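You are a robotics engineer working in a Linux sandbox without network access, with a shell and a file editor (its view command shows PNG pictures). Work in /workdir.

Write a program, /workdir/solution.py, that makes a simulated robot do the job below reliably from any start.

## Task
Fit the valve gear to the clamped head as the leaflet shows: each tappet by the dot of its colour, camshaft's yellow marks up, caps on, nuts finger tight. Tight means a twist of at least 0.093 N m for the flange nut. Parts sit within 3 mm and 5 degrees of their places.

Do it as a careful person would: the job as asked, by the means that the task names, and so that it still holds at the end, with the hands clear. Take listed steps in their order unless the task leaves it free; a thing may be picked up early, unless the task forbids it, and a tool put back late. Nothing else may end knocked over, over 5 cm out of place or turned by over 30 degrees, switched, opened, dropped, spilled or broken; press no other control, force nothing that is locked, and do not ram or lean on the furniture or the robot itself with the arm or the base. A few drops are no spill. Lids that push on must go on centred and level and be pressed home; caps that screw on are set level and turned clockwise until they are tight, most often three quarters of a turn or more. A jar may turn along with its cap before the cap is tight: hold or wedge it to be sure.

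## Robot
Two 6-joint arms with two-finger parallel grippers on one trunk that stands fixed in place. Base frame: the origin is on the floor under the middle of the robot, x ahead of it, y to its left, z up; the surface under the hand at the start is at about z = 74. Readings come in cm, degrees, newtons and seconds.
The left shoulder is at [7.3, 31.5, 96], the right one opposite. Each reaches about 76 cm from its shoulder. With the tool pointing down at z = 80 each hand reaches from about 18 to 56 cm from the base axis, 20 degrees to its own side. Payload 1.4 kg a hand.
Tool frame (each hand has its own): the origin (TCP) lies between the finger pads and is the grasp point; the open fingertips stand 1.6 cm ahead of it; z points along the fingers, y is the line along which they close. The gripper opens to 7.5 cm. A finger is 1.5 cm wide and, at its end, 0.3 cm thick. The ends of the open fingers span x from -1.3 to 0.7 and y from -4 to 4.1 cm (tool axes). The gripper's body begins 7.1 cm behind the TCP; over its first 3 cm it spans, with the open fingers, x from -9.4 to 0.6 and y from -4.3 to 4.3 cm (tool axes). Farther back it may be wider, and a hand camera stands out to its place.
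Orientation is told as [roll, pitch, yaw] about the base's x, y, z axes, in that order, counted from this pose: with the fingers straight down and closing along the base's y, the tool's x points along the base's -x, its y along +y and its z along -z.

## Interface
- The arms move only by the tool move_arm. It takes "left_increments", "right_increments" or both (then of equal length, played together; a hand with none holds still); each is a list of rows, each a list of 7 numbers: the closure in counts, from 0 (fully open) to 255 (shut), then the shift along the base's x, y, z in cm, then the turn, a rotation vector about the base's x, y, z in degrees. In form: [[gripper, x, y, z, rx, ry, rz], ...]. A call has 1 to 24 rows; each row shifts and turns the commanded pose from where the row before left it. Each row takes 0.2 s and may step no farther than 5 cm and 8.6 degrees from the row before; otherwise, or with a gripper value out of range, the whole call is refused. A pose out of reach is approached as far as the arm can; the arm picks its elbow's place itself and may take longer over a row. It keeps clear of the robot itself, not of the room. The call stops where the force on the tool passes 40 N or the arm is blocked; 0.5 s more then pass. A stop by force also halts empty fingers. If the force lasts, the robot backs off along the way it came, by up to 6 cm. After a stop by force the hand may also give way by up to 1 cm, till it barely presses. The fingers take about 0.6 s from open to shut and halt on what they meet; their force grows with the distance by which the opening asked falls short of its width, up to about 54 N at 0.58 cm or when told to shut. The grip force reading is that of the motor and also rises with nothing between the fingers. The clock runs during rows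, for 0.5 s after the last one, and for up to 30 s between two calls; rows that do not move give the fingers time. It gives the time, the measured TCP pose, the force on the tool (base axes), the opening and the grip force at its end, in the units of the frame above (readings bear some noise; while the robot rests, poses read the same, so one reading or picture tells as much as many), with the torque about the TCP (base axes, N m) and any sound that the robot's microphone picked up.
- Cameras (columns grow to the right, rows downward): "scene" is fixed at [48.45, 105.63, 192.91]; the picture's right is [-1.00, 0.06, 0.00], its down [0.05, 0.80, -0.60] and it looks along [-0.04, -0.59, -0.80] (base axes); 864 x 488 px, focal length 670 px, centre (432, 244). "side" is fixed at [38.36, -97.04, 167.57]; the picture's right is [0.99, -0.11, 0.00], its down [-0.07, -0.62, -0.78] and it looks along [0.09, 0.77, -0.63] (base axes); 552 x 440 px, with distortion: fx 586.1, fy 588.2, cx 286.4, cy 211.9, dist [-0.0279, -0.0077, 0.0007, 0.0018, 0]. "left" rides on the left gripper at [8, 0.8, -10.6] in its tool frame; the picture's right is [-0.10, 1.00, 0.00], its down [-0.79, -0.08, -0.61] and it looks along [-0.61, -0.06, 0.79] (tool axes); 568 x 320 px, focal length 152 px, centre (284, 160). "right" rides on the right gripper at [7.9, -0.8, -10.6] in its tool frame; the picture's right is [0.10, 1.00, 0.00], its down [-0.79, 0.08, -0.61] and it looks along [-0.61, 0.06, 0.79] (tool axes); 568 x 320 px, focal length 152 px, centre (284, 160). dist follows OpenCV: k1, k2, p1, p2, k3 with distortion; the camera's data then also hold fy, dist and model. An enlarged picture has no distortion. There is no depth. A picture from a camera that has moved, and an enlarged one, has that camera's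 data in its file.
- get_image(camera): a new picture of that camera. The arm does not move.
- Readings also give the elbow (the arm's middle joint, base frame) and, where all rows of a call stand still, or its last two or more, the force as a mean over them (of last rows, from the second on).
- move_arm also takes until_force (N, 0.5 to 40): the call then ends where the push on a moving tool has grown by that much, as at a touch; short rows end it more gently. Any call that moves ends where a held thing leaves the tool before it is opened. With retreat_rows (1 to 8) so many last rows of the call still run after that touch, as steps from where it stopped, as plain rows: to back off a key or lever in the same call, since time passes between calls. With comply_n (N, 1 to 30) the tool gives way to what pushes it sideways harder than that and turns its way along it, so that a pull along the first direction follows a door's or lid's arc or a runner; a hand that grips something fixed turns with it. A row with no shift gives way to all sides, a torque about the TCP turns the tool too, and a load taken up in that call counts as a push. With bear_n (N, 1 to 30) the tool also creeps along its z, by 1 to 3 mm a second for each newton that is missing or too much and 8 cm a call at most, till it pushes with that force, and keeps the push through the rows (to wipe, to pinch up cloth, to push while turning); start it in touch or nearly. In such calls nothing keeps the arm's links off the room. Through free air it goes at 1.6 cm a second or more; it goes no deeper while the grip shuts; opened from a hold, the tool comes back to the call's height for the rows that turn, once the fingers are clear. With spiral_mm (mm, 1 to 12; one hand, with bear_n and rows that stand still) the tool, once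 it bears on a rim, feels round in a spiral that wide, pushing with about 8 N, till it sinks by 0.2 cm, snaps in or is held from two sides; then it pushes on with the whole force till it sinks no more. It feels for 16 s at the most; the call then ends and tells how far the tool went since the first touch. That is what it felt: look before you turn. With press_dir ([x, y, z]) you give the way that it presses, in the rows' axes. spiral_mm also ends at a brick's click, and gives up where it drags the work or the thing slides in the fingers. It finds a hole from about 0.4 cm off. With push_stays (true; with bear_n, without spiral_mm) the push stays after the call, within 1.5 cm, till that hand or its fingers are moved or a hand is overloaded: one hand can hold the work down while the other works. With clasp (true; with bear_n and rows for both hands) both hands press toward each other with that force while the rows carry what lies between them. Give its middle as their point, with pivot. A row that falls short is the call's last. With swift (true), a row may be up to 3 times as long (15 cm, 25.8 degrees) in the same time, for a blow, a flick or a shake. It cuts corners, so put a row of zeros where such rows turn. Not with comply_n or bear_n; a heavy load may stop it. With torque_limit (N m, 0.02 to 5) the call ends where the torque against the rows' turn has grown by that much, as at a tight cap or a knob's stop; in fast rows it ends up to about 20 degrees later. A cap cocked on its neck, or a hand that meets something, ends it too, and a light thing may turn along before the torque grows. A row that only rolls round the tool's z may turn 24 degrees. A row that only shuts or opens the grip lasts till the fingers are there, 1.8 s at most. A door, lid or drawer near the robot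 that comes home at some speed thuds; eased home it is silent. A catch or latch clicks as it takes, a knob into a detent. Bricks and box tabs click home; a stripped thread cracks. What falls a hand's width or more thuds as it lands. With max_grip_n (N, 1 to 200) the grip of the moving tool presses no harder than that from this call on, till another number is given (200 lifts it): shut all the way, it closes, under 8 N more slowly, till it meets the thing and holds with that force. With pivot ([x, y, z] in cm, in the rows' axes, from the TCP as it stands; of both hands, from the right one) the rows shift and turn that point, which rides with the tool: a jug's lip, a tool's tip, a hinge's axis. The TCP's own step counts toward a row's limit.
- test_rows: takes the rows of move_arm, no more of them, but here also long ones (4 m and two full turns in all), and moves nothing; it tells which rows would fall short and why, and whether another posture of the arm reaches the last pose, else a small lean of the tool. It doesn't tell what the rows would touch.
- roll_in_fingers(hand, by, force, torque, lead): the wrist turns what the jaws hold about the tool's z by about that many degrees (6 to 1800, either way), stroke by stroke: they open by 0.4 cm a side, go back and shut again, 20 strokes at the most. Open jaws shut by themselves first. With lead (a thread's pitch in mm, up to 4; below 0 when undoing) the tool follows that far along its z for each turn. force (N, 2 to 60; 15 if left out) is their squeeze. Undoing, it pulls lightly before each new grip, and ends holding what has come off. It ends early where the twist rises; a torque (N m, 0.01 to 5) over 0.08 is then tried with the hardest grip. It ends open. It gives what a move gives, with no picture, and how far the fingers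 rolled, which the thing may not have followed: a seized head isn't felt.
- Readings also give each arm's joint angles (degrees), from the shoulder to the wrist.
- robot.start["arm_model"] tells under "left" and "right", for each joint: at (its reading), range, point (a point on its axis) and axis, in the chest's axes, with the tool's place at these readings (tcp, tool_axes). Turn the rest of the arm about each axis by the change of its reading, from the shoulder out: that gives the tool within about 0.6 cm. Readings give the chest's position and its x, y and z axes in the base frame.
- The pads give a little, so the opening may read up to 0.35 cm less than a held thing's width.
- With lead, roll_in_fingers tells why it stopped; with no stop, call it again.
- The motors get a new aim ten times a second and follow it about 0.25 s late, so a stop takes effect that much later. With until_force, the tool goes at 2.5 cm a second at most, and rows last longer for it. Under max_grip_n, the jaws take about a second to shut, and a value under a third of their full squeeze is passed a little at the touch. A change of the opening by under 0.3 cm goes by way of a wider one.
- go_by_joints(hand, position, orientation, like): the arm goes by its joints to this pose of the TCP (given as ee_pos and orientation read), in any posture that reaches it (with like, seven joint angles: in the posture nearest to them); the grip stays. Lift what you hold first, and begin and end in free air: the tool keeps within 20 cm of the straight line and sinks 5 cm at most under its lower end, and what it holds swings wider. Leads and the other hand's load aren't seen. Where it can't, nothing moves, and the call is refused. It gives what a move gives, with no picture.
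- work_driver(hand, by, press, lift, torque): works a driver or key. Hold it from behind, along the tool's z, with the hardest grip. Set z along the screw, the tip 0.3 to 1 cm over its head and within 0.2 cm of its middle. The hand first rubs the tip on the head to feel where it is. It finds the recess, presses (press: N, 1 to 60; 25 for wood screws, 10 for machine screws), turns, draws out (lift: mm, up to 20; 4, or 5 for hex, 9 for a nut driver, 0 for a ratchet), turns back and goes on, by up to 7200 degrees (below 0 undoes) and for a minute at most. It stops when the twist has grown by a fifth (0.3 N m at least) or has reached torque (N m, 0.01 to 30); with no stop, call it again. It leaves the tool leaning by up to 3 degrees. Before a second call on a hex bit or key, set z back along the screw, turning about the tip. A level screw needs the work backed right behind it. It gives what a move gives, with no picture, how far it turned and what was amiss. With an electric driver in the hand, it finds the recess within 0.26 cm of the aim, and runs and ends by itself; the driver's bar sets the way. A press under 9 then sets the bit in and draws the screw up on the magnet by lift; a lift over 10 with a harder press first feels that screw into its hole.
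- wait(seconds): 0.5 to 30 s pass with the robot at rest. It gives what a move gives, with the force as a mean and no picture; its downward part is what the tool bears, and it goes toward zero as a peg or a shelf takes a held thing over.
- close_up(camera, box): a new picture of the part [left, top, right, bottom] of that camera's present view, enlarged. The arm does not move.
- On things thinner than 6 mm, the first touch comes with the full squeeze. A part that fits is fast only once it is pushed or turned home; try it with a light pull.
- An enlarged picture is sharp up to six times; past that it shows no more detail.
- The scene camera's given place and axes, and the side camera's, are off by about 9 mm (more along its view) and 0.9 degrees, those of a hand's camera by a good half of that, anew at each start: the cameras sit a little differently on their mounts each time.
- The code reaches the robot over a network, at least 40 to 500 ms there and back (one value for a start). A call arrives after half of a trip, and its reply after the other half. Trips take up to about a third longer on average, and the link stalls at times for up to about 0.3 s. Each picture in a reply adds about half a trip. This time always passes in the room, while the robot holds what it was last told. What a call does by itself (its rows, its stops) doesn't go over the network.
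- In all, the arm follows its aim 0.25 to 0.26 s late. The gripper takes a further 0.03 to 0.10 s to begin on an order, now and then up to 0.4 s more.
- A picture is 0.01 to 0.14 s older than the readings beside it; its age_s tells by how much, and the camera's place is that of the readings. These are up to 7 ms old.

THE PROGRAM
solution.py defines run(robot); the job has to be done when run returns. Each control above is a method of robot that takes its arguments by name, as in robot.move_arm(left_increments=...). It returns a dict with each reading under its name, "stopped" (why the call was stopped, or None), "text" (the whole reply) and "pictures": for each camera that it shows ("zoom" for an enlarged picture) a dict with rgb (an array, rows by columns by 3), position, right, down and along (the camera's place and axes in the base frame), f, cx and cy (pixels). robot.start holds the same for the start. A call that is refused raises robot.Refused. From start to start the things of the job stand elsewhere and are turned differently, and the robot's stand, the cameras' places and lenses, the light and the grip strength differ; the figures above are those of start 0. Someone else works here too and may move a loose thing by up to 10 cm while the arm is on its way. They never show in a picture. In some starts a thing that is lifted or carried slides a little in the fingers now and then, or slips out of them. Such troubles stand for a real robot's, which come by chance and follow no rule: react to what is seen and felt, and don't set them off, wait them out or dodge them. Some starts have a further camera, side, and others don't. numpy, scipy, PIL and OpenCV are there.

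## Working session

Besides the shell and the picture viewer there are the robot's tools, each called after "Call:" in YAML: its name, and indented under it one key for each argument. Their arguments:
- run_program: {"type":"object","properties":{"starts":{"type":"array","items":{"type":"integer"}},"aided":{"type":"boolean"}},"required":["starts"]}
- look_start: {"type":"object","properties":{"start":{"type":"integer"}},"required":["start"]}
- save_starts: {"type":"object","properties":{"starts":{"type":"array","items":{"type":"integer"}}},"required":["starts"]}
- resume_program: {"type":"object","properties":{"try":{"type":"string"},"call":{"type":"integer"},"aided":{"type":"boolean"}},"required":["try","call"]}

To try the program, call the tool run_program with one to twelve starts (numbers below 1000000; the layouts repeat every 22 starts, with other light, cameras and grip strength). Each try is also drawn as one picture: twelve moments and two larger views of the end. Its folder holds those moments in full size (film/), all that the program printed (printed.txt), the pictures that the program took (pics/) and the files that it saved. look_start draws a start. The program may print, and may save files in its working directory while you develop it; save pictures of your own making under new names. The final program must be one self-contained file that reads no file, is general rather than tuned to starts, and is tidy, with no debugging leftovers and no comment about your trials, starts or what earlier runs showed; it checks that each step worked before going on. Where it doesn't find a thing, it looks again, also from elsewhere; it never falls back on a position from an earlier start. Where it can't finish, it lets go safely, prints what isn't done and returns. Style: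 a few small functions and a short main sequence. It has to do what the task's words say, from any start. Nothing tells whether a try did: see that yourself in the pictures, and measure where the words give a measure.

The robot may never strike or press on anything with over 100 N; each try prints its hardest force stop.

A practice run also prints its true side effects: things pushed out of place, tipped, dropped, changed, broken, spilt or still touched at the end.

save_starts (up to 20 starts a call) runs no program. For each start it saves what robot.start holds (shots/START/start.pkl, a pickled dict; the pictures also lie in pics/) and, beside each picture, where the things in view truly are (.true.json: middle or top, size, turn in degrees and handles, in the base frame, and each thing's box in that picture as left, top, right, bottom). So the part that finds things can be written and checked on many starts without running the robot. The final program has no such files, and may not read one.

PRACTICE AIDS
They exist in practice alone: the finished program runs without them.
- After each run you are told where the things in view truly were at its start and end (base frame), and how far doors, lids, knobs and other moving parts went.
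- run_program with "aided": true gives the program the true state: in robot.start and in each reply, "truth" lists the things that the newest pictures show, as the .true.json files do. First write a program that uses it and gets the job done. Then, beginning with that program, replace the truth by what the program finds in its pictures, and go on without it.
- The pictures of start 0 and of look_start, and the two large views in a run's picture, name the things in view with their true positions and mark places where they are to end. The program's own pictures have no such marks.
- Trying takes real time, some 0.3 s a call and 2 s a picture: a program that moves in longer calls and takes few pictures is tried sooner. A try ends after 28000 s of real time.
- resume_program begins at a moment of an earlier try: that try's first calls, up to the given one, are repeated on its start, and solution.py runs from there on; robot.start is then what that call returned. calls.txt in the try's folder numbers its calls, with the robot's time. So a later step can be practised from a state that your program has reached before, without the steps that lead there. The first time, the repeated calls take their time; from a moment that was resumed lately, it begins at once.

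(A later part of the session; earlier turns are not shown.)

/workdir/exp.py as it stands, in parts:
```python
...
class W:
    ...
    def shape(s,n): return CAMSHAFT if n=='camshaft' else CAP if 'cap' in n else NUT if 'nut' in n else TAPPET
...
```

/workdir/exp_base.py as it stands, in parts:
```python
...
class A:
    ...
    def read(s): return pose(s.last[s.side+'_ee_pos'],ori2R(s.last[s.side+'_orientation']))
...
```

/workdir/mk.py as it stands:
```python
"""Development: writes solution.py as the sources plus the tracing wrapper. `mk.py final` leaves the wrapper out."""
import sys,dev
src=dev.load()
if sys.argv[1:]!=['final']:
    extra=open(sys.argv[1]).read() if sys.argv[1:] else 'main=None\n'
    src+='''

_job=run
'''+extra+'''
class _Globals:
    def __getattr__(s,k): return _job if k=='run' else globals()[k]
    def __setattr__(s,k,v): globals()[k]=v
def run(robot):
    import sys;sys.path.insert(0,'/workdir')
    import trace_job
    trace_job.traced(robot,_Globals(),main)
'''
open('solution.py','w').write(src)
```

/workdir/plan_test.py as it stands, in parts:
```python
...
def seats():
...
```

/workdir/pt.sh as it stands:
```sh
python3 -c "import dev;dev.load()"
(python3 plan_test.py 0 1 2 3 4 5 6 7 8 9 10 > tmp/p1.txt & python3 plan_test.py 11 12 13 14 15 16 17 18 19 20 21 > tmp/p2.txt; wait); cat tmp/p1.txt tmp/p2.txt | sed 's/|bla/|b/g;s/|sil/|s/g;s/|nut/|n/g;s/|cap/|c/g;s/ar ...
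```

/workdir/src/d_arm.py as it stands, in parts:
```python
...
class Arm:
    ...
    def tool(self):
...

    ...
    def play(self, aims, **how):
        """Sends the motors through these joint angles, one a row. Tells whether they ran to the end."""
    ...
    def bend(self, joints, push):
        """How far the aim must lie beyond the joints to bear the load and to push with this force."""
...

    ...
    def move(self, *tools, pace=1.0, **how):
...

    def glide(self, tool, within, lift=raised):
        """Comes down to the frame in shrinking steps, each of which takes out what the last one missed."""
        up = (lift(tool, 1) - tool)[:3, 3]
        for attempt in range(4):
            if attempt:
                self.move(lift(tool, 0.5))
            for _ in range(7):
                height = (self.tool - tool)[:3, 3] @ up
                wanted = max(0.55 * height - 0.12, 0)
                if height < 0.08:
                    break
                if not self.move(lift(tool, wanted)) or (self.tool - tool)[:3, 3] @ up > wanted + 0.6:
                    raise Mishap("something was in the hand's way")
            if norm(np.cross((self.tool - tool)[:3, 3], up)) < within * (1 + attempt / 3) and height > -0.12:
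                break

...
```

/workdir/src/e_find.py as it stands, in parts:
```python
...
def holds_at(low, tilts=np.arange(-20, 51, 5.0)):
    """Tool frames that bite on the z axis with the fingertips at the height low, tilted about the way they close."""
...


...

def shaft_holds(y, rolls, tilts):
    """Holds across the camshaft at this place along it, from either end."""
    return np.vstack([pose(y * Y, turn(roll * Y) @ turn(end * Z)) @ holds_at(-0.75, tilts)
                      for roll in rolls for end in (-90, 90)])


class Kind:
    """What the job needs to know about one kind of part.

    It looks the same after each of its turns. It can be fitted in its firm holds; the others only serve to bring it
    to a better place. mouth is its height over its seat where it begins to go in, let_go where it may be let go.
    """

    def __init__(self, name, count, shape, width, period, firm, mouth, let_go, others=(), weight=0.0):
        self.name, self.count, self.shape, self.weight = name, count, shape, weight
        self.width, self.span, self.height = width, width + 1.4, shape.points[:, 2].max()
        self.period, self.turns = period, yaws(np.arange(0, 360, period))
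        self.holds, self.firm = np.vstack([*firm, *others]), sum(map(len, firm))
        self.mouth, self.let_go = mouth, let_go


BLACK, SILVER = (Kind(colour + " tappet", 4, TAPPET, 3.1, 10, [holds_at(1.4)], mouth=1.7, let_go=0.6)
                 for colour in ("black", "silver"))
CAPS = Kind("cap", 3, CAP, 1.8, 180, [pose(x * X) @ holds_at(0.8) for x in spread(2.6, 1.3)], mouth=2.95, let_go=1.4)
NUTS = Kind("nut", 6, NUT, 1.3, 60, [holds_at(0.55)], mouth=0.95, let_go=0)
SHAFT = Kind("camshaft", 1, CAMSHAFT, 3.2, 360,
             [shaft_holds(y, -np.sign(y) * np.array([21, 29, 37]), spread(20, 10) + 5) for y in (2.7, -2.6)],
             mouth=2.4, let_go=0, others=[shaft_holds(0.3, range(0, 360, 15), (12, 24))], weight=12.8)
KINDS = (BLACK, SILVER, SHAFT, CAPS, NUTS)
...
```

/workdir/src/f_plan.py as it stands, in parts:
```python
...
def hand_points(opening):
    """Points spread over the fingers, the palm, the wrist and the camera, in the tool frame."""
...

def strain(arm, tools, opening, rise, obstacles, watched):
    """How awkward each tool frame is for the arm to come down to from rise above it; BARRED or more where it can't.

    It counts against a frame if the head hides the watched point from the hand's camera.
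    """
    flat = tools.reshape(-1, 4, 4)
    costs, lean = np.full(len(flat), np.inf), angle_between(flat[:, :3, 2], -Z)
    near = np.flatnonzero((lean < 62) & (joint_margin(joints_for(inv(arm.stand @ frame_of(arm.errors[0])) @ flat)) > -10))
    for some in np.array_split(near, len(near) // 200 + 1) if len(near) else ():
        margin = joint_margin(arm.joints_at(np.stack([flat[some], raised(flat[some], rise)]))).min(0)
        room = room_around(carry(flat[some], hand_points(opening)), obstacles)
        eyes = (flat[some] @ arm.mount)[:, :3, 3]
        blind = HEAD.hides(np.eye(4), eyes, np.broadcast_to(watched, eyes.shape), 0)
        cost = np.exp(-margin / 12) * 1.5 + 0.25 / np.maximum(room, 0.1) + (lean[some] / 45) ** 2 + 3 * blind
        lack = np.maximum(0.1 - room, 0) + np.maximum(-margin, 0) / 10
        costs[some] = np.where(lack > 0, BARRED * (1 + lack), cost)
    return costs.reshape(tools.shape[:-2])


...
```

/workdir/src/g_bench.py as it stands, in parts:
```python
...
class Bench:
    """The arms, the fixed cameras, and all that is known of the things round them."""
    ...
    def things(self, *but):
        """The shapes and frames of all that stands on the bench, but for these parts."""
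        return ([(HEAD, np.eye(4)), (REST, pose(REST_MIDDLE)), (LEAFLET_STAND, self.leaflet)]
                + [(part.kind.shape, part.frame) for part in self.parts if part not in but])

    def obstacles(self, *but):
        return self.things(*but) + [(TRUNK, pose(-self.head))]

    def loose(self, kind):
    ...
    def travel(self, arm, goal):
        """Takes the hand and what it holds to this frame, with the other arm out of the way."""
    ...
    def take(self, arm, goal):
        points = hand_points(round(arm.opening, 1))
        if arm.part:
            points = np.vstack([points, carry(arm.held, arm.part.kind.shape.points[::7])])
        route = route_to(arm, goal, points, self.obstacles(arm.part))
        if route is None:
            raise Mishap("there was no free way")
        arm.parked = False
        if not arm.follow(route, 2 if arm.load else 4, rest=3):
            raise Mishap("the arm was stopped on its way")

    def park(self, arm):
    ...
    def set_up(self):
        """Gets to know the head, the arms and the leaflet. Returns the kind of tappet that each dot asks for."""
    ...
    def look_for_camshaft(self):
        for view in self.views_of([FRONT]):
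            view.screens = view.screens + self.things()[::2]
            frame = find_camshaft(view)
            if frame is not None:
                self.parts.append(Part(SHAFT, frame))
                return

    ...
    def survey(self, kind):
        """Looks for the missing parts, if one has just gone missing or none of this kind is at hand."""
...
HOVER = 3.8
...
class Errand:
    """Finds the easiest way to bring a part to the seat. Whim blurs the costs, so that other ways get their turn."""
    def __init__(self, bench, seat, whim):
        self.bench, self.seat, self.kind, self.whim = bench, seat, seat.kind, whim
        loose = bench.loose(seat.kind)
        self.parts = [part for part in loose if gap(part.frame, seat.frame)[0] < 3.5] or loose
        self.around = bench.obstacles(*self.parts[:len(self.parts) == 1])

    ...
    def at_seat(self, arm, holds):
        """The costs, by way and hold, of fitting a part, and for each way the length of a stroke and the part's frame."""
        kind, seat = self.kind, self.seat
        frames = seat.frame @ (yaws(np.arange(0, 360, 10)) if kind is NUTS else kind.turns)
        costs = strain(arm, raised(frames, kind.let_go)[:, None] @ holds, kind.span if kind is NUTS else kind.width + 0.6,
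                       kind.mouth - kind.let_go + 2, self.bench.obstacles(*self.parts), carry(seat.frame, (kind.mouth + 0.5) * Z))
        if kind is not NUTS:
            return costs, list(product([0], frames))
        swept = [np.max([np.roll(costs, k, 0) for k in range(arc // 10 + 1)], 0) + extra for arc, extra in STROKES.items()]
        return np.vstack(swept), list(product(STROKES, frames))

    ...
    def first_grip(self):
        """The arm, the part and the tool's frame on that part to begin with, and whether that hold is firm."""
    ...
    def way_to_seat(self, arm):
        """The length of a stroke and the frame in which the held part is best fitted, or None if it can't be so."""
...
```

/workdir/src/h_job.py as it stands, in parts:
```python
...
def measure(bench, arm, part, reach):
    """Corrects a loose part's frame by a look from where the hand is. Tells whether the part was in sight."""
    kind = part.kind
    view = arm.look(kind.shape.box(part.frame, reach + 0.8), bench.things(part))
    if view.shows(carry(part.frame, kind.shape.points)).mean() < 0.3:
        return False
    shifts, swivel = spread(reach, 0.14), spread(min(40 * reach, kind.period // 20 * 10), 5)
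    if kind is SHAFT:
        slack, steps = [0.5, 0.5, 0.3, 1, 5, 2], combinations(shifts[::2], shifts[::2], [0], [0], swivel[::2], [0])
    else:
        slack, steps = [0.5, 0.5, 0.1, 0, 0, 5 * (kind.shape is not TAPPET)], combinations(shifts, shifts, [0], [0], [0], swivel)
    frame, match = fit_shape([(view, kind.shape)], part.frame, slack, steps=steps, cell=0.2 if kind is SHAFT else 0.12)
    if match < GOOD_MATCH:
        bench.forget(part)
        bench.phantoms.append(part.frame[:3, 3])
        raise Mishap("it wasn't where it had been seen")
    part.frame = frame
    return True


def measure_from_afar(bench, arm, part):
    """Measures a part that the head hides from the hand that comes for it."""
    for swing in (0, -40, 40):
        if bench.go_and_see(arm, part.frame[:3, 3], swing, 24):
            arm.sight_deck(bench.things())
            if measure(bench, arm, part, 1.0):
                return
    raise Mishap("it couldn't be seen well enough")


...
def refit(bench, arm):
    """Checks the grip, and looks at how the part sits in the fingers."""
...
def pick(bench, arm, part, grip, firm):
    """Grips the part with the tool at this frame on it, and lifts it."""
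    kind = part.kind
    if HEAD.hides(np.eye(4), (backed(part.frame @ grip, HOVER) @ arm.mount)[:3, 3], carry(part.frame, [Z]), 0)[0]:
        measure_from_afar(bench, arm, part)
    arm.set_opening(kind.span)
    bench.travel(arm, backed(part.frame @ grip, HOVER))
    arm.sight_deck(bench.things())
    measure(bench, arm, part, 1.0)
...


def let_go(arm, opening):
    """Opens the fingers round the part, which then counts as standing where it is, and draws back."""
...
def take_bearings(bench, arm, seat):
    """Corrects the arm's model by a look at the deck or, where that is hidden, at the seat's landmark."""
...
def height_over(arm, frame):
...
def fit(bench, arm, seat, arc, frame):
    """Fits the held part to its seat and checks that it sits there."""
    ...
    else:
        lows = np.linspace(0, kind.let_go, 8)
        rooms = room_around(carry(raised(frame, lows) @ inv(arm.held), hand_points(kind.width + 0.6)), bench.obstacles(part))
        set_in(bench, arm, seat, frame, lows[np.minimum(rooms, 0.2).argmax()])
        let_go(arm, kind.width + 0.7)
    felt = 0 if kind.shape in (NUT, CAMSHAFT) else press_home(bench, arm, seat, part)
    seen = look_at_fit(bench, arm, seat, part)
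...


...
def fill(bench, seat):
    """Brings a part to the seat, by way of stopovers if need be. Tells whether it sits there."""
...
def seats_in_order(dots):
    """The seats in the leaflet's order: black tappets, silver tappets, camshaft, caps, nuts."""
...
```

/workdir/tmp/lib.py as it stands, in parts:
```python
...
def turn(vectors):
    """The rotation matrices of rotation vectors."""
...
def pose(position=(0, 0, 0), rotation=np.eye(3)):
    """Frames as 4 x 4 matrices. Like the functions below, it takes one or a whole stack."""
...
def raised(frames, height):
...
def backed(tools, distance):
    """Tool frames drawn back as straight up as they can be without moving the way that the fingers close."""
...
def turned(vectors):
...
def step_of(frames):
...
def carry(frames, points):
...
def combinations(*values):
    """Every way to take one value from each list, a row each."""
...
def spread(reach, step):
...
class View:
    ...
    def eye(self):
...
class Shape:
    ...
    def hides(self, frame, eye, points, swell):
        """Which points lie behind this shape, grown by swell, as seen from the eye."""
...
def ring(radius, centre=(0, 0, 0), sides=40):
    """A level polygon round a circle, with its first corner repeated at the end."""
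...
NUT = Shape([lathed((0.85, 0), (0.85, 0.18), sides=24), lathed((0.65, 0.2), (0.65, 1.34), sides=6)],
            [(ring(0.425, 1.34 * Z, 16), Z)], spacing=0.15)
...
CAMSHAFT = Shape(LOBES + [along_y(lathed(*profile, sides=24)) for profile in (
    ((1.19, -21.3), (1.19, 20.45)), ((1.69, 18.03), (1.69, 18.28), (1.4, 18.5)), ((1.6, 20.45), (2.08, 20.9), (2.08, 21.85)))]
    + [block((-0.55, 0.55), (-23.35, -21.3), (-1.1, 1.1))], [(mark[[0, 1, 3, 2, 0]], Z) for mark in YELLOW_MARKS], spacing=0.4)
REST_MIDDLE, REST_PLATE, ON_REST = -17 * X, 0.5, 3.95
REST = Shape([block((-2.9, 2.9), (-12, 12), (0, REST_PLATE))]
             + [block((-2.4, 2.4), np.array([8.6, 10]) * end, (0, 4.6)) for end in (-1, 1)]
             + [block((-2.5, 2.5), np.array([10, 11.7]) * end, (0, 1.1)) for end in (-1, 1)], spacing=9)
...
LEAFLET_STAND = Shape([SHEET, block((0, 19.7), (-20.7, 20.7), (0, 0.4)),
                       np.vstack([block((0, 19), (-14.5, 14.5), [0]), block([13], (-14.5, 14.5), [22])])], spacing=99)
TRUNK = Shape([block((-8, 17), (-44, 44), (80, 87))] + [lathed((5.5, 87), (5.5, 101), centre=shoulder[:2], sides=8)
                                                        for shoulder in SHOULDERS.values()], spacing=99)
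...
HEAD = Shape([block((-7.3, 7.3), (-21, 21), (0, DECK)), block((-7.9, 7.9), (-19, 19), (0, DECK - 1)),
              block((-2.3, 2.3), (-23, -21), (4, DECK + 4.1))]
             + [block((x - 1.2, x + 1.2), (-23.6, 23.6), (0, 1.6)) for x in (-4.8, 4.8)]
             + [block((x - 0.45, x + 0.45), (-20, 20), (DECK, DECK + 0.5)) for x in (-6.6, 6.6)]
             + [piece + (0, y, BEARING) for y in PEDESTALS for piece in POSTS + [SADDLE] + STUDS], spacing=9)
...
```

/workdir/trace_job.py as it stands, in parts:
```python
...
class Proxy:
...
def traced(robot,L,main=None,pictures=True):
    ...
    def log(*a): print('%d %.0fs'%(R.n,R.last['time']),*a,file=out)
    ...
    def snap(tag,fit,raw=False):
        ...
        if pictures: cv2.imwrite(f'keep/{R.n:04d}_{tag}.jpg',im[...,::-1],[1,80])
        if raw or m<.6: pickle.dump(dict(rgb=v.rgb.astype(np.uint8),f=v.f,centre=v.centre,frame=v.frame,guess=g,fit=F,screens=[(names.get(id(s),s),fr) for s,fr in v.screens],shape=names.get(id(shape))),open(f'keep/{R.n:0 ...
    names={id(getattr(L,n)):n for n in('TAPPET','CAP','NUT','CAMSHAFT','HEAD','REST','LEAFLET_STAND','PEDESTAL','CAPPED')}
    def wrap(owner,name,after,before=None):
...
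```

```bash
cd /workdir; python3 - <<'E'
import re
def sub(f,a,b,n=1):
    s=open(f).read();assert s.count(a)>=1,(f,a);open(f,'w').write(s.replace(a,b) if n==0 else s.replace(a,b,n))
f='src/e_find.py'
sub(f,'''def shaft_holds(y, rolls, tilts):
    """Holds across the camshaft at this place along it, from either end."""
    return np.vstack([pose(y * Y, turn(roll * Y) @ turn(end * Z)) @ holds_at(-0.75, tilts)
                      for roll in rolls for end in (-90, 90)])
''','''def shaft_holds(rolls, tilts):
    """Holds across the camshaft's middle journal, from either end, with the fingers midway between the lobes."""
    holds = pose(np.outer(0.04 * (tilts - 25), X)) @ holds_at(-0.65, tilts)
    return np.vstack([turned(roll * Y) @ turned(end * Z) @ holds for roll in rolls for end in (-90, 90)])
''')
sub(f,'''    to a better place. mouth is its height over its seat where it begins to go in, let_go where it may be let go.
    """

    def __init__(self, name, count, shape, width, period, firm, mouth, let_go, others=(), weight=0.0):
        self.name, self.count, self.shape, self.weight = name, count, shape, weight
        self.width, self.span, self.height = width, width + 1.4, shape.points[:, 2].max()
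''','''    to a better place. mouth is its height over its seat where it begins to go in, let_go where it may be let go,
    and ease how far the fingers open then.
    """

    def __init__(self, name, count, shape, width, height, period, firm, mouth, let_go, ease=0.65, others=(), weight=0.0):
        self.name, self.count, self.shape, self.weight, self.height = name, count, shape, weight, height
        self.width, self.span, self.eased = width, width + 1.4, width + ease
''')
sub(f,'''TAPPET, 3.1, 10,''','''TAPPET, 3.1, 2.6, 10,''')
sub(f,'''CAP, 1.8, 180,''','''CAP, 1.8, 2.0, 180,''')
sub(f,'''NUT, 1.3, 60, [holds_at(0.55)], mouth=0.95, let_go=0)''','''NUT, 1.3, 1.34, 60, [holds_at(0.55)], mouth=0.95, let_go=0, ease=1.4)''')
sub(f,'''SHAFT = Kind("camshaft", 1, CAMSHAFT, 3.2, 360,
             [shaft_holds(y, -np.sign(y) * np.array([21, 29, 37]), spread(20, 10) + 5) for y in (2.7, -2.6)],
             mouth=2.4, let_go=0, others=[shaft_holds(0.3, range(0, 360, 15), (12, 24))], weight=12.8)''',
'''SHAFT = Kind("camshaft", 1, CAMSHAFT, 2.4, 1.19, 360, [shaft_holds([0], np.arange(10, 36, 5))], mouth=2.4, let_go=0.8, ease=0.35,
             others=[shaft_holds(range(15, 360, 15), np.array([15, 25, 35]))], weight=12.8)''')
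f='src/g_bench.py'
sub(f,'''kind.span if kind is NUTS else kind.width + 0.6,
                       kind.mouth - kind.let_go + 2, self''','''kind.eased, kind.mouth - kind.let_go + 2,
                       self''')
sub(f,'''        return ([(HEAD, np.eye(4)), (REST, pose(REST_MIDDLE)), (LEAFLET_STAND, self.leaflet)]
                + [(part.kind.shape, part.frame) for part in self.parts if part not in but])

    def obstacles(self, *but):
        return self.things(*but) + [(TRUNK, pose(-self.head))]
''','''        return ([(HEAD, np.eye(4)), (REST, pose(REST_MIDDLE)), (LEAFLET_STAND, self.leaflet), (TRUNK, pose(-self.head))]
                + [(part.kind.shape, part.frame) for part in self.parts if part not in but])
''')
sub(f,'''"""The shapes and frames of all that stands on the bench, but for these parts."""''','''"""The shapes and frames of all that stands round the hands, but for these parts."""''')
sub(f,'obstacles(*','things(*',0);sub(f,'.obstacles(','.things(',0)
sub(f,'view.screens = view.screens + self.things()[::2]','view.screens = view.screens + [thing for thing in self.things() if thing[0] is not REST]')
f='src/h_job.py'
sub(f,'.obstacles(','.things(',0)
sub(f,'hand_points(kind.width + 0.6)','hand_points(kind.eased)');sub(f,'let_go(arm, kind.width + 0.7)','let_go(arm, kind.eased)')
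sub(f,'''    if HEAD.hides(np.eye(4), (backed(part.frame @ grip, HOVER) @ arm.mount)[:3, 3], carry(part.frame, [Z]), 0)[0]:''',
'''    if hidden((backed(part.frame @ grip, HOVER) @ arm.mount)[:3, 3], carry(part.frame, [Z]), bench.things(part))[0]:''')
sub(f,'that the head hides from','that is hidden from')
sub(f,'kind.shape in (NUT, CAMSHAFT)','kind is NUTS')
f='src/f_plan.py'
sub(f,'''        blind = HEAD.hides(np.eye(4), eyes, np.broadcast_to(watched, eyes.shape), 0)''','''        blind = hidden(eyes, np.broadcast_to(watched, eyes.shape), obstacles)''')
sub(f,'if the head hides the watched point from','if the watched point is hidden from')
sub(f,'''def strain(''','''def hidden(eyes, points, obstacles):
    """Which points the head or the robot's trunk hides from these eyes."""
    return np.any([shape.hides(frame, eyes, points, 0) for shape, frame in obstacles if shape in (HEAD, TRUNK)], axis=0)


def strain(''')
f='src/d_arm.py'
sub(f,'> wanted + 0.6:','> wanted + 0.9:')
f='trace_job.py'
sub(f,"names.get(id(s),s)","names.get(id(s),'hand')");sub(f,"'PEDESTAL',","'TRUNK','PEDESTAL',")
sub('plan_test.py','.obstacles(','.things(',0)
E
cat > x1.py <<'E'
def main(robot):
    bench=Bench(robot);seats=seats_in_order(bench.set_up())
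    seat=seats[1]
    bench.survey(seat.kind);e=Errand(bench,seat,0)
    arm,part,grip,firm=e.first_grip();pick(bench,arm,part,grip,firm)
    way=firm and e.way_to_seat(arm)
    if way:
        frame=way[1];kind=seat.kind
        def tool_at(height, offset=0 * Z): return pose(height * Z + offset) @ frame @ inv(arm.held)
        bench.travel(arm,tool_at(4.7));take_bearings(bench,arm,seat);refit(bench,arm);arm.glide(tool_at(2.6),.3)
        for k,off in enumerate([.3*X,.3*X,-.3*Y,-.3*Y,.45*Y,.45*Y,-.45*X,-.45*X]):
            take_bearings(bench,arm,seat);refit(bench,arm)
            arm.glide(tool_at(1.9,off),.07)
            arm.move(tool_at(1.2,off),pace=.15,push=0*Z);log('TRY',off,'builtin' if k%2 else 'own');height_over(arm,frame)
            if k%2:
                arm.play(np.array([arm.aim]*4),bear_n=5,spiral_mm=5,press_dir=[0,0,-1]);log(robot.last['text'][-300:].replace('\n',' | '));height_over(arm,frame)
                arm.aim=arm.joints+arm.bend(arm.joints,-5*Z)
            else:
                for r in(.3,.55,.8):
                    arm.move(*[tool_at(1.1,off+r*w) for w in ring(1,sides=12)],tool_at(1.1,off),pace=.3,push=0*Z)
                    if height_over(arm,frame)<1.4: break
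            arm.move(raised(arm.tool,1.5),pace=.5,push=0*Z);arm.move(tool_at(2.9),pace=.5);log('up',step_of(inv(frame)@arm.tool@arm.held))
        fit(bench,arm,seat,*way)
    for s in seats[8:]:
        if not fill(bench,s): break
    for a in bench.arms: bench.park(a)
E
python3 mk.py x1.py; timeout 500 python3 plan_test.py 0 4 14 16 3 19| sed 's/|bla/|b/g;s/|sil/|s/g;s/|nut/|n/g;s/|cap/|c/g;s/array//g'
```

```text
0 [53.5 15. ] |b L |b L |b L |b L |s L |s L |s L |s L~-12/0.32 (-20,37,0) L |cam L |c R (-17,-18,0) L |c R (-17,-18,0) L |c R~6/0.56 (-2,-37,0) R |n L 120 |n L 120 |n L 120 |n L 120 |n R 120 |n R 120 36s
4 [53.5  5. ] |b L |b L |b L |b L |s L |s L (-17,18,0) R |s L |s L |cam R~-29/-0.08 (-17,0,4)[  0. -45.   0.] L |c R |c R (-17,-18,0) L |c R |n L 120 |n L 120 |n R (-23,-18,0) L 120 |n R (-23,-18,0) L 180 |n R 120 |n R 120 24s
14 [48.5  5. ] |b L |b L |b L |b L |s L |s L |s L |s L |cam L (-11,32,2)[0. 0. 0.] L |c R |c R (-17,18,0) L |c R~5/0.58 (-2,-37,0) R |n L 120 |n L 120 |n L 120 |n FAIL[([ -3., -24.])] |n R 120 |n R 180 39s
16 [48.5 10. ] |b L |b L |b L |b L |s L |s L |s L |s L |cam L |c R |c R (-17,-18,0) L |c R |n L 120 |n L 120 |n R (-17,-18,0) L 180 |n R (-17,-18,0) L 180 |n R 120 |n R 180 23s
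3 [ 43.5 -25. ] |b R |b R |b R |b R |s R |s R |s R |s R |cam R |c R |c R |c R~-10/0.49 (-20,-37,0) R |n R 180 |n R 180 |n R 120 |n R 180 |n R 180 |n R 180 23s
19 [48.5 20. ] |b L |b L |b L |b L |s L |s L |s L |s L |cam L |c L |c R (-17,-18,0) L |c R |n L 180 |n L 180 |n L 120 |n L 120 |n L 120 |n L 120 21s
```

```bash
cd /workdir; python3 - <<'E'
def sub(f,a,b,n=1):
    s=open(f).read();assert s.count(a)>=1,(f,a);open(f,'w').write(s.replace(a,b) if n==0 else s.replace(a,b,n))
sub('src/h_job.py','combinations(shifts[::2], shifts[::2], [0], [0], swivel[::2], [0])','combinations(shifts[::2], shifts[::2], [0], [0], swivel[::2], spread(2 * reach, 1))')
E
grep -n "spread(2 \* reach" src/h_job.py; python3 mk.py x1.py
```

```text
14:        slack, steps = [0.5, 0.5, 0.3, 1, 5, 2], combinations(shifts[::2], shifts[::2], [0], [0], swivel[::2], spread(2 * reach, 1))
```

Call:
run_program:
  starts: [1,3,4,16,19,6]

```text
start 1: the program ran to its end; ended at 3013 s after 1575 calls; force stops 0; side effects: none; picture: runs/031_start1/film.png
truly, at the start (base frame, cm): camshaft middle [26.5, -0.7, 77.9], turned -90.0 degrees; silver tappet middle [27.0, 26.5, 75.3], turned -16.0 degrees; black tappet middle [37.2, 45.1, 75.3], turned 73.0 degrees; black tappet middle [45.6, 25.0, 75.3], turned -95.0 degrees; silver tappet middle [32.0, 34.4, 75.3], turned -74.0 degrees; silver tappet middle [47.6, 36.1, 75.3], turned -65.0 degrees; black tappet middle [37.8, 29.8, 75.3], turned -94.0 degrees; black tappet middle [55.8, 30.7, 75.3], turned 73.0 degrees; silver tappet middle [56.8, 20.6, 75.3], turned -159.0 degrees; camshaft cap middle [45.2, -36.0, 75.0], turned -16.0 degrees; camshaft cap middle [61.0, -29.6, 75.0], turned -145.0 degrees; camshaft cap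 middle [51.4, -44.5, 75.0], turned 6.0 degrees; flange nut middle [25.3, -27.6, 74.7], turned 5.0 degrees; flange nut middle [37.5, -31.3, 74.7], turned 115.0 degrees; flange nut middle [29.0, -33.1, 74.7], turned 139.0 degrees; flange nut middle [37.6, -38.5, 74.7], turned -179.0 degrees
truly, at the end (base frame, cm): camshaft middle [43.5, -0.7, 85.0], turned -90.0 degrees; silver tappet middle [27.0, 26.5, 75.3], turned -16.0 degrees; black tappet middle [43.5, -6.7, 81.7], turned -61.0 degrees; black tappet middle [45.6, 25.0, 75.3], turned -95.0 degrees; silver tappet middle [32.0, 34.4, 75.3], turned -74.0 degrees; silver tappet middle [47.6, 36.1, 75.3], turned -65.0 degrees; black tappet middle [37.8, 29.8, 75.3], turned -94.0 degrees; black tappet middle [55.8, 30.7, 75.3], turned 73.0 degrees; silver tappet middle [56.8, 20.6, 75.3], turned -159.0 degrees; camshaft cap middle [43.5, -19.5, 86.0], turned -90.0 degrees; camshaft cap middle [43.5, 19.6, 86.0], turned 90.0 degrees; camshaft cap middle [43.5, 0.0, 86.0], turned 90.0 degrees; flange nut middle [46.2, 19.5, 87.6], turned 135.0 degrees; flange nut middle [46.2, -19.5, 87.6], turned -165.0 degrees; flange nut middle [40.8, -19.5, 87.6], turned -117.0 degrees; flange nut middle [40.8, 0.0, 87.6], turned -98.0 degrees
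394 cap at x = 0, y = -19.5: the arm was stopped on its way

start 3: the program ran to its end; ended at 2573 s after 1407 calls; force stops 1, the hardest at 40 N; side effects: none; picture: runs/031_start3/film.png
truly, at the start (base frame, cm): camshaft middle [26.5, -25.7, 77.9], turned -90.0 degrees; silver tappet middle [20.2, -10.4, 75.3], turned 142.0 degrees; black tappet middle [28.6, 8.3, 75.3], turned -95.0 degrees; black tappet middle [43.4, 0.8, 75.3], turned -85.0 degrees; silver tappet middle [22.2, 9.9, 75.3], turned 74.0 degrees; silver tappet middle [46.9, 9.3, 75.3], turned -174.0 degrees; black tappet middle [35.4, -0.5, 75.3], turned -87.0 degrees; black tappet middle [51.4, 4.2, 75.3], turned 81.0 degrees; silver tappet middle [53.8, -8.7, 75.3], turned 177.0 degrees; camshaft cap middle [62.5, -45.1, 75.0], turned -109.0 degrees; camshaft cap middle [53.4, -57.0, 75.0], turned -102.0 degrees; camshaft cap middle [47.1, -72.9, 75.0], turned 152.0 degrees; flange nut middle [41.8, -50.6, 74.7], turned -66.0 degrees; flange nut middle [34.8, -51.4, 74.7], turned -89.0 degrees; flange nut middle [38.6, -62.2, 74.7], turned -129.0 degrees; flange nut middle [32.8, -59.8, 74.7], turned 156.0 degrees
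truly, at the end (base frame, cm): camshaft middle [43.5, -25.8, 85.0], turned -90.0 degrees; silver tappet middle [20.2, -10.4, 75.3], turned 142.0 degrees; black tappet middle [43.5, -31.7, 81.7], turned -165.0 degrees; black tappet middle [43.4, 0.8, 75.3], turned -85.0 degrees; silver tappet middle [22.2, 9.9, 75.3], turned 74.0 degrees; silver tappet middle [46.9, 9.3, 75.3], turned -174.0 degrees; black tappet middle [35.4, -0.5, 75.3], turned -87.0 degrees; black tappet middle [51.4, 4.2, 75.3], turned 81.0 degrees; silver tappet middle [53.8, -8.7, 75.3], turned 177.0 degrees; camshaft cap middle [43.5, -44.5, 86.0], turned -90.0 degrees; camshaft cap middle [43.5, -24.9, 86.0], turned -90.0 degrees; camshaft cap middle [43.5, -5.5, 86.0], turned 90.0 degrees; flange nut middle [40.8, -5.5, 87.6], turned -67.0 degrees; flange nut middle [46.2, -25.0, 87.6], turned 66.0 degrees; flange nut middle [40.8, -25.0, 87.6], turned -8.0 degrees; flange nut middle [40.8, -44.5, 87.6], turned -101.0 degrees
598 nut at x = -2.7, y = 0: the fingers didn't close on it properly

start 4: the program ran to its end; ended at 3362 s after 1646 calls; force stops 1, the hardest at 40 N; side effects: none; picture: runs/031_start4/film.png
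truly, at the start (base frame, cm): camshaft middle [28.3, 9.1, 76.0], turned -96.0 degrees; silver tappet middle [33.1, 36.5, 75.3], turned -20.0 degrees; black tappet middle [43.4, 50.7, 75.3], turned 46.0 degrees; black tappet middle [52.2, 35.0, 75.3], turned -90.0 degrees; silver tappet middle [50.4, 48.7, 75.3], turned -114.0 degrees; silver tappet middle [52.2, 41.4, 75.3], turned -90.0 degrees; black tappet middle [45.6, 38.2, 75.3], turned 117.0 degrees; black tappet middle [57.6, 42.7, 75.3], turned -67.0 degrees; silver tappet middle [63.2, 35.4, 75.3], turned 170.0 degrees; camshaft cap middle [63.6, -24.3, 75.0], turned 133.0 degrees; camshaft cap middle [57.0, -30.0, 75.0], turned -94.0 degrees; camshaft cap middle [53.6, -42.1, 75.0], turned -179.0 degrees; flange nut middle [43.2, -14.2, 74.7], turned -110.0 degrees; flange nut middle [50.5, -19.5, 74.7], turned 97.0 degrees; flange nut middle [39.7, -28.5, 74.7], turned 165.0 degrees; flange nut middle [47.0, -30.0, 74.7], turned -63.0 degrees
truly, at the end (base frame, cm): camshaft middle [53.5, 4.4, 85.0], turned -90.0 degrees; silver tappet middle [33.1, 36.5, 75.3], turned -20.0 degrees; black tappet middle [53.5, -1.7, 81.7], turned 39.0 degrees; black tappet middle [52.2, 35.0, 75.3], turned -90.0 degrees; silver tappet middle [50.4, 48.7, 75.3], turned -114.0 degrees; silver tappet middle [52.2, 41.4, 75.3], turned -90.0 degrees; black tappet middle [45.6, 38.2, 75.3], turned 117.0 degrees; black tappet middle [57.6, 42.7, 75.3], turned -67.0 degrees; silver tappet middle [63.2, 35.4, 75.3], turned 170.0 degrees; camshaft cap middle [53.5, 24.5, 86.0], turned -90.0 degrees; camshaft cap middle [53.5, 5.0, 86.0], turned -90.0 degrees; camshaft cap middle [53.5, -14.5, 86.0], turned -91.0 degrees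; flange nut middle [50.8, 5.0, 87.6], turned -130.0 degrees; flange nut middle [50.8, 24.5, 87.6], turned 103.0 degrees; flange nut middle [56.2, 5.0, 87.6], turned -143.0 degrees; flange nut middle [56.2, -14.5, 87.6], turned 44.0 degrees
500 cap at x = 0, y = 19.5: the arm was stopped on its way
1457 nut at x = -2.7, y = 19.5: the fingers didn't close on it properly
1461 nut at x = -2.7, y = 19.5: it wasn't where it had been seen

start 16: the program ran to its end; ended at 3102 s after 1452 calls; force stops 0; side effects: none; picture: runs/031_start16/film.png
truly, at the start (base frame, cm): camshaft middle [25.4, 2.2, 76.0], turned -96.0 degrees; silver tappet middle [33.5, 42.1, 75.3], turned 113.0 degrees; black tappet middle [28.3, 48.4, 75.3], turned 12.0 degrees; black tappet middle [49.6, 35.8, 75.3], turned 159.0 degrees; silver tappet middle [32.1, 34.4, 75.3], turned -60.0 degrees; silver tappet middle [59.7, 49.1, 75.3], turned -121.0 degrees; black tappet middle [38.0, 34.7, 75.3], turned -4.0 degrees; black tappet middle [59.4, 42.8, 75.3], turned -17.0 degrees; silver tappet middle [61.7, 27.3, 75.3], turned 156.0 degrees; camshaft cap middle [61.1, -12.6, 75.0], turned -67.0 degrees; camshaft cap middle [56.5, -24.8, 75.0], turned -134.0 degrees; camshaft cap middle [59.5, -40.6, 75.0], turned 99.0 degrees; flange nut middle [35.0, -15.6, 74.7], turned 128.0 degrees; flange nut middle [53.3, -18.5, 74.7], turned 36.0 degrees; flange nut middle [36.7, -31.8, 74.7], turned 114.0 degrees; flange nut middle [45.9, -30.0, 74.7], turned 144.0 degrees
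truly, at the end (base frame, cm): camshaft middle [48.5, 9.3, 85.0], turned -90.0 degrees; silver tappet middle [33.5, 42.1, 75.3], turned 113.0 degrees; black tappet middle [48.5, 3.3, 81.7], turned -140.0 degrees; black tappet middle [49.6, 35.8, 75.3], turned 159.0 degrees; silver tappet middle [32.1, 34.4, 75.3], turned -60.0 degrees; silver tappet middle [59.7, 49.1, 75.3], turned -121.0 degrees; black tappet middle [38.0, 34.7, 75.3], turned -4.0 degrees; black tappet middle [59.4, 42.8, 75.3], turned -17.0 degrees; silver tappet middle [61.7, 27.3, 75.3], turned 156.0 degrees; camshaft cap middle [48.5, 29.5, 86.0], turned 90.0 degrees; camshaft cap middle [48.5, -9.5, 86.0], turned -90.0 degrees; camshaft cap middle [48.5, 10.0, 86.0], turned 90.0 degrees; flange nut middle [51.2, 10.0, 87.6], turned -178.0 degrees; flange nut middle [45.8, 29.5, 87.6], turned -79.0 degrees; flange nut middle [51.2, 29.5, 87.6], turned 5.0 degrees; flange nut middle [45.8, -9.5, 87.6], turned 141.0 degrees
917 nut at x = -2.7, y = -19.5: it wasn't where it had been seen
1111 nut at x = 2.7, y = 19.5: the fingers didn't close on it properly

start 19: the program ran to its end; ended at 2120 s after 1277 calls; force stops 0; side effects: none; picture: runs/031_start19/film.png
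truly, at the start (base frame, cm): camshaft middle [31.5, 19.3, 77.9], turned -90.0 degrees; silver tappet middle [30.5, 45.3, 75.3], turned -130.0 degrees; black tappet middle [30.5, 60.5, 75.3], turned -76.0 degrees; black tappet middle [49.4, 48.6, 75.3], turned 98.0 degrees; silver tappet middle [56.0, 45.7, 75.3], turned -120.0 degrees; silver tappet middle [47.6, 55.3, 75.3], turned -178.0 degrees; black tappet middle [37.7, 43.6, 75.3], turned -116.0 degrees; black tappet middle [66.1, 54.6, 75.3], turned 11.0 degrees; silver tappet middle [62.4, 41.4, 75.3], turned -161.0 degrees; camshaft cap middle [55.9, -7.0, 75.0], turned -95.0 degrees; camshaft cap middle [63.9, -12.8, 75.0], turned 155.0 degrees; camshaft cap middle [53.6, -18.2, 75.0], turned 39.0 degrees; flange nut middle [37.7, -8.9, 74.7], turned 44.0 degrees; flange nut middle [36.1, -2.0, 74.7], turned 6.0 degrees; flange nut middle [28.6, -11.8, 74.7], turned -77.0 degrees; flange nut middle [40.2, -2.7, 74.7], turned -44.0 degrees
truly, at the end (base frame, cm): camshaft middle [48.5, 19.1, 85.0], turned -90.0 degrees; silver tappet middle [30.5, 45.3, 75.3], turned -130.0 degrees; black tappet middle [48.5, 13.3, 81.7], turned -171.0 degrees; black tappet middle [49.4, 48.6, 75.3], turned 98.0 degrees; silver tappet middle [56.0, 45.7, 75.3], turned -120.0 degrees; silver tappet middle [47.6, 55.3, 75.3], turned -178.0 degrees; black tappet middle [37.7, 43.6, 75.3], turned -116.0 degrees; black tappet middle [66.1, 54.6, 75.3], turned 11.0 degrees; silver tappet middle [62.4, 41.4, 75.3], turned -161.0 degrees; camshaft cap middle [48.5, 0.5, 86.0], turned -91.0 degrees; camshaft cap middle [56.4, -13.9, 74.9], turned 116.0 degrees; camshaft cap middle [48.5, 19.9, 86.0], turned 90.0 degrees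; flange nut middle [37.7, -8.9, 74.7], turned 44.0 degrees; flange nut middle [36.1, -2.0, 74.7], turned 6.0 degrees; flange nut middle [28.6, -11.8, 74.7], turned -77.0 degrees; flange nut middle [40.2, -2.7, 74.7], turned -44.0 degrees
264 camshaft at x = 0, y = 0: the arm was stopped on its way
515 cap at x = 0, y = 19.5: the arm was stopped on its way
545 cap at x = 0, y = 19.5: it wasn't where it had been seen
658 cap at x = 0, y = 19.5: none was found
691 cap at x = 0, y = 19.5: it wasn't where it had been seen
804 cap at x = 0, y = 19.5: none was found
837 cap at x = 0, y = 19.5: it wasn't where it had been seen
950 cap at x = 0, y = 19.5: none was found
983 cap at x = 0, y = 19.5: it wasn't where it had been seen
1096 cap at x = 0, y = 19.5: none was found
1129 cap at x = 0, y = 19.5: it wasn't where it had been seen
1242 cap at x = 0, y = 19.5: none was found
1275 cap at x = 0, y = 19.5: it wasn't where it had been seen

start 6: the program ran to its end; ended at 660 s after 364 calls; force stops 0; side effects: none; picture: runs/031_start6/film.png
truly, at the start (base frame, cm): camshaft middle [36.5, -0.7, 77.9], turned -90.0 degrees; silver tappet middle [39.5, 25.9, 75.3], turned 163.0 degrees; black tappet middle [39.2, 42.1, 75.3], turned 112.0 degrees; black tappet middle [60.0, 26.4, 75.3], turned 111.0 degrees; silver tappet middle [55.3, 35.8, 75.3], turned 41.0 degrees; silver tappet middle [49.6, 45.0, 75.3], turned 152.0 degrees; black tappet middle [48.9, 33.9, 75.3], turned 24.0 degrees; black tappet middle [61.1, 46.1, 75.3], turned 143.0 degrees; silver tappet middle [66.1, 37.0, 75.3], turned 25.0 degrees; camshaft cap middle [63.7, -26.1, 75.0], turned -24.0 degrees; camshaft cap middle [66.1, -36.2, 75.0], turned 113.0 degrees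; camshaft cap middle [55.7, -41.8, 75.0], turned 110.0 degrees; flange nut middle [31.5, -16.3, 74.7], turned -84.0 degrees; flange nut middle [37.9, -28.7, 74.7], turned -96.0 degrees; flange nut middle [41.1, -36.4, 74.7], turned -22.0 degrees; flange nut middle [58.7, -34.4, 74.7], turned 11.0 degrees
truly, at the end (base frame, cm): camshaft middle [43.5, -0.6, 75.9], turned -92.0 degrees; silver tappet middle [39.5, 25.9, 75.3], turned 163.0 degrees; black tappet middle [39.2, 42.1, 75.3], turned 112.0 degrees; black tappet middle [60.0, 26.4, 75.3], turned 111.0 degrees; silver tappet middle [55.3, 35.8, 75.3], turned 41.0 degrees; silver tappet middle [49.6, 45.0, 75.3], turned 152.0 degrees; black tappet middle [53.5, -6.7, 81.7], turned 30.0 degrees; black tappet middle [61.1, 46.1, 75.3], turned 143.0 degrees; silver tappet middle [66.1, 37.0, 75.3], turned 25.0 degrees; camshaft cap middle [63.7, -26.1, 75.0], turned -24.0 degrees; camshaft cap middle [66.1, -36.2, 75.0], turned 113.0 degrees; camshaft cap middle [55.7, -41.8, 75.0], turned 110.0 degrees; flange nut middle [31.5, -16.3, 74.7], turned -84.0 degrees; flange nut middle [37.9, -28.7, 74.7], turned -96.0 degrees; flange nut middle [41.1, -36.4, 74.7], turned -22.0 degrees; flange nut middle [58.7, -34.4, 74.7], turned 11.0 degrees
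257 camshaft at x = 0, y = 0: there was no free way
278 camshaft at x = 0, y = 0: there was no free way
331 camshaft at x = 0, y = 0: something was in the hand's way
357 camshaft at x = 0, y = 0: the fingers didn't close on it properly
361 camshaft at x = 0, y = 0: it wasn't where it had been seen
364 camshaft at x = 0, y = 0: no hand could reach one
364 camshaft at x = 0, y = 0: no hand could reach one
364 camshaft at x = 0, y = 0: no hand could reach one
364 camshaft at x = 0, y = 0: no hand could reach one
364 camshaft at x = 0, y = 0: no hand could reach one
364 camshaft at x = 0, y = 0: no hand could reach one
```

```bash
cd /workdir; for s in 1 3 4 16 19 6; do echo "== $s"; awk '/TRY/{p=1} / FIT /{if(p) exit} p' runs/031_start$s/log.txt | grep -e TRY -e sunk | awk '/TRY/{printf "\n%s %s %s %s %s %s:",$3,$4,$5,$6,$7,$8; next} {gsub(/\[|\]/," "); printf " (%s %s %s)",$4,$5,$6}'; echo; done; grep -A3 -m2 builtin runs/031_start1/log.txt | cut -c1-400; tail -qn1 runs/031_start*/log.txt
```

```text
== 1

TRY [0.3 0. 0. ] own: (0.03 -0.32 1.37) (-0.03 -0.23 1.26)
TRY [0.3 0. 0. ] builtin: (0.09 -0.23 1.35) (-0.21 -0.14 0.35)
TRY [-0. -0.3 -0. ] own: (-0.29 -0.18 1.49) (-0.53 -0.45 1.5) (-0.25 -0.2 1.38)
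TRY [-0. -0.3 -0. ] builtin: (-0.2 -0.19 1.41) (-0.43 -0.03 0.41)
TRY [0. 0.45 0. ] own: (0.31 0.1 1.52) (0.2 -0.14 1.41) (0.07 -0.15 1.27)
TRY [0. 0.45 0. ] builtin: (0.4 0.16 1.47) (0.07 -0.22 0.48)
TRY [-0.45 -0. -0. ] own: (-0.26 0.34 1.47) (-0.38 0.12 1.51) (-0.27 -0.02 1.41) (-0.37 0.02 1.5)
TRY [-0.45 -0. -0. ] builtin: (-0.21 0.43 1.53) (-0.24 -0.07 0.47)
== 3

TRY [0.3 0. 0. ] own: (0.28 -0.02 1.26) (0.19 0.02 1.05)
TRY [0.3 0. 0. ] builtin: (0.22 -0.02 1.26) (0.24 -0.18 0.42)
TRY [-0. -0.3 -0. ] own: (-0.03 -0.42 1.45) (0.12 -0.1 1.05)
TRY [-0. -0.3 -0. ] builtin: (0.14 -0.17 1.24) (0.2 -0.26 0.46)
TRY [0. 0.45 0. ] own: (0.09 0.33 1.42) (0.17 0.44 1.44) (0.25 0.36 1.45) (0.18 0.06 0.99)
TRY [0. 0.45 0. ] builtin: (-0.02 0.46 1.45) (0.15 0.02 0.48)
TRY [-0.45 -0. -0. ] own: (-0.32 -0.18 1.43) (-0.27 0.01 1.44) (-0.08 -0.15 1.45) (0.09 0.01 1.36)
TRY [-0.45 -0. -0. ] builtin: (-0.41 0.04 1.46) (-0.28 -0.1 1.44)
== 4

TRY [0.3 0. 0. ] own: (-0.14 -0.3 1.3) (-0.31 -0.34 1.38)
TRY [0.3 0. 0. ] builtin: (-0.06 -0.28 1.26) (-0.17 -0.38 0.36)
TRY [-0. -0.3 -0. ] own: (-0.28 -0.09 1.5) (-0.4 -0.11 1.35)
TRY [-0. -0.3 -0. ] builtin: (-0.3 0.06 1.43) (-0.36 -0.07 0.33)
TRY [0. 0.45 0. ] own: (0.33 -0.22 1.53) (0.2 -0.34 1.55) (-0.06 -0.23 1.42) (-0.18 -0.25 1.38)
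TRY [0. 0.45 0. ] builtin: (0.36 -0.24 1.52) (-0.12 -0.36 0.53)
TRY [-0.45 -0. -0. ] own: (0.09 0.37 1.51) (-0.09 0.21 1.57) (-0.3 0.14 1.57) (-0.13 0.01 1.5)
TRY [-0.45 -0. -0. ] builtin: (0.03 0.46 1.52) (-0.48 0.1 0.48)
== 16

TRY [0.3 0. 0. ] own: (0.19 -0.12 1.21) (0.14 -0.13 0.82)
TRY [0.3 0. 0. ] builtin: (0.22 -0.2 1.3) (0.17 -0.11 0.39)
TRY [-0. -0.3 -0. ] own: (-0.11 -0.22 1.06) (-0.16 -0.25 1.25)
TRY [-0. -0.3 -0. ] builtin: (-0.19 -0.2 1.28) (-0.04 -0.19 0.47)
TRY [0. 0.45 0. ] own: (0.3 0.3 1.51) (0.37 0.09 1.5) (0.09 -0.14 1.29)
TRY [0. 0.45 0. ] builtin: (0.17 0.35 1.54) (0.16 -0.05 0.52)
TRY [-0.45 -0. -0. ] own: (-0.44 0.18 1.48) (-0.39 0.03 1.49) (-0.05 -0.17 0.95)
TRY [-0.45 -0. -0. ] builtin: (-0.42 0.26 1.45) (-0.62 -0.03 1.5)
== 19

TRY [0.3 0. 0. ] own: (0.27 0.09 1.36) (0.22 0.03 1.08)
TRY [0.3 0. 0. ] builtin: (0.21 0.27 1.34) (0.22 0.25 0.26)
TRY [-0. -0.3 -0. ] own: (0.28 -0.16 1.31) (0.24 -0.11 1.03)
TRY [-0. -0.3 -0. ] builtin: (0.26 -0.16 1.24) (0.24 0.07 0.3)
TRY [0. 0.45 0. ] own: (-0.17 0.37 1.49) (-0.03 0.39 1.5) (0.2 0.26 1.41) (0.19 0.03 1.04)
TRY [0. 0.45 0. ] builtin: (-0.29 0.33 1.46) (0.3 0.21 0.4)
TRY [-0.45 -0. -0. ] own: (-0.35 -0.24 1.49) (-0.12 -0.29 1.52) (0.02 -0.25 1.5) (0.13 -0.22 1.47)
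TRY [-0.45 -0. -0. ] builtin: (-0.32 -0.17 1.49) (-0.17 -0.38 1.51)
== 6

TRY [0.3 0. 0. ] own: (-0.18 0.2 1.31) (-0.21 0.65 1.51) (-0.34 0.66 1.49) (-0.31 0.46 1.49)
TRY [0.3 0. 0. ] builtin: (-0.37 0.19 1.64) (-0.05 0.27 0.12)
TRY [-0. -0.3 -0. ] own: (0.1 0.31 1.39) (0.18 0.58 1.56) (0.14 0.69 1.55) (0.13 0.34 1.2)
TRY [-0. -0.3 -0. ] builtin: (0.17 0.24 1.35) (0.23 0.44 0.18)
TRY [0. 0.45 0. ] own: (-0.23 -0.24 1.52) (-0.35 0.07 1.56) (-0.11 0.15 1.41) (-0.08 0.24 1.25)
TRY [0. 0.45 0. ] builtin: (-0.25 -0.31 1.49) (0.01 0.34 0.16)
TRY [-0.45 -0. -0. ] own: (0.3 -0.11 1.54) (0.37 0.22 1.56) (0.35 0.32 1.56) (0.09 0.31 1.26)
TRY [-0.45 -0. -0. ] builtin: (0.2 -0.09 1.55) (0.11 0.41 0.21)
138 213s TRY [0.3 0.  0. ] builtin
138 213s   sunk [ 0.09 -0.23  1.35 -0.07 -0.16 -0.13] F [0.6 0.1 0.4]
139 232s !! None ['the left tool went since the first touch: [-0.01, -0.03, 0.03]']
139 232s 9.0, 79.0, 90.9, -46.5] | right_elbow: [10.49, -34.7, 122.02] | left joints allow a turn about the tool's z of: [120.0, -110.0] | the left tool went since the first touch: [-0.01, -0.03, 0.03] | chest position: [0.01, 0.02, 95.98] | chest axes: [[1.0, 0.0, 0.0001], [0.0, 1.0, -0.0001], [-0.0001, 0.0001, 1.0]]
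--
175 291s TRY [-0.  -0.3 -0. ] builtin
175 291s   sunk [-0.2  -0.19  1.41 -0.15 -0.07  0.04] F [-2.2  2.2 -0.4]
176 309s !! None ['the left tool went since the first touch: [0.0, -0.04, 0.03]']
176 309s  89.0, 79.0, 90.9, -46.6] | right_elbow: [10.49, -34.7, 122.02] | left joints allow a turn about the tool's z of: [120.0, -110.0] | the left tool went since the first touch: [0.0, -0.04, 0.03] | chest position: [0.01, 0.02, 95.98] | chest axes: [[1.0, 0.0, 0.0001], [0.0, 1.0, -0.0001], [-0.0001, 0.0001, 1.0]]
1575 3013s end real 2370 cpu 54
1452 3102s end real 2439 cpu 55
1277 2119s end real 1678 cpu 192
1407 2573s end real 2152 cpu 55
1646 3362s end real 2660 cpu 61
364 660s end real 505 cpu 34
```

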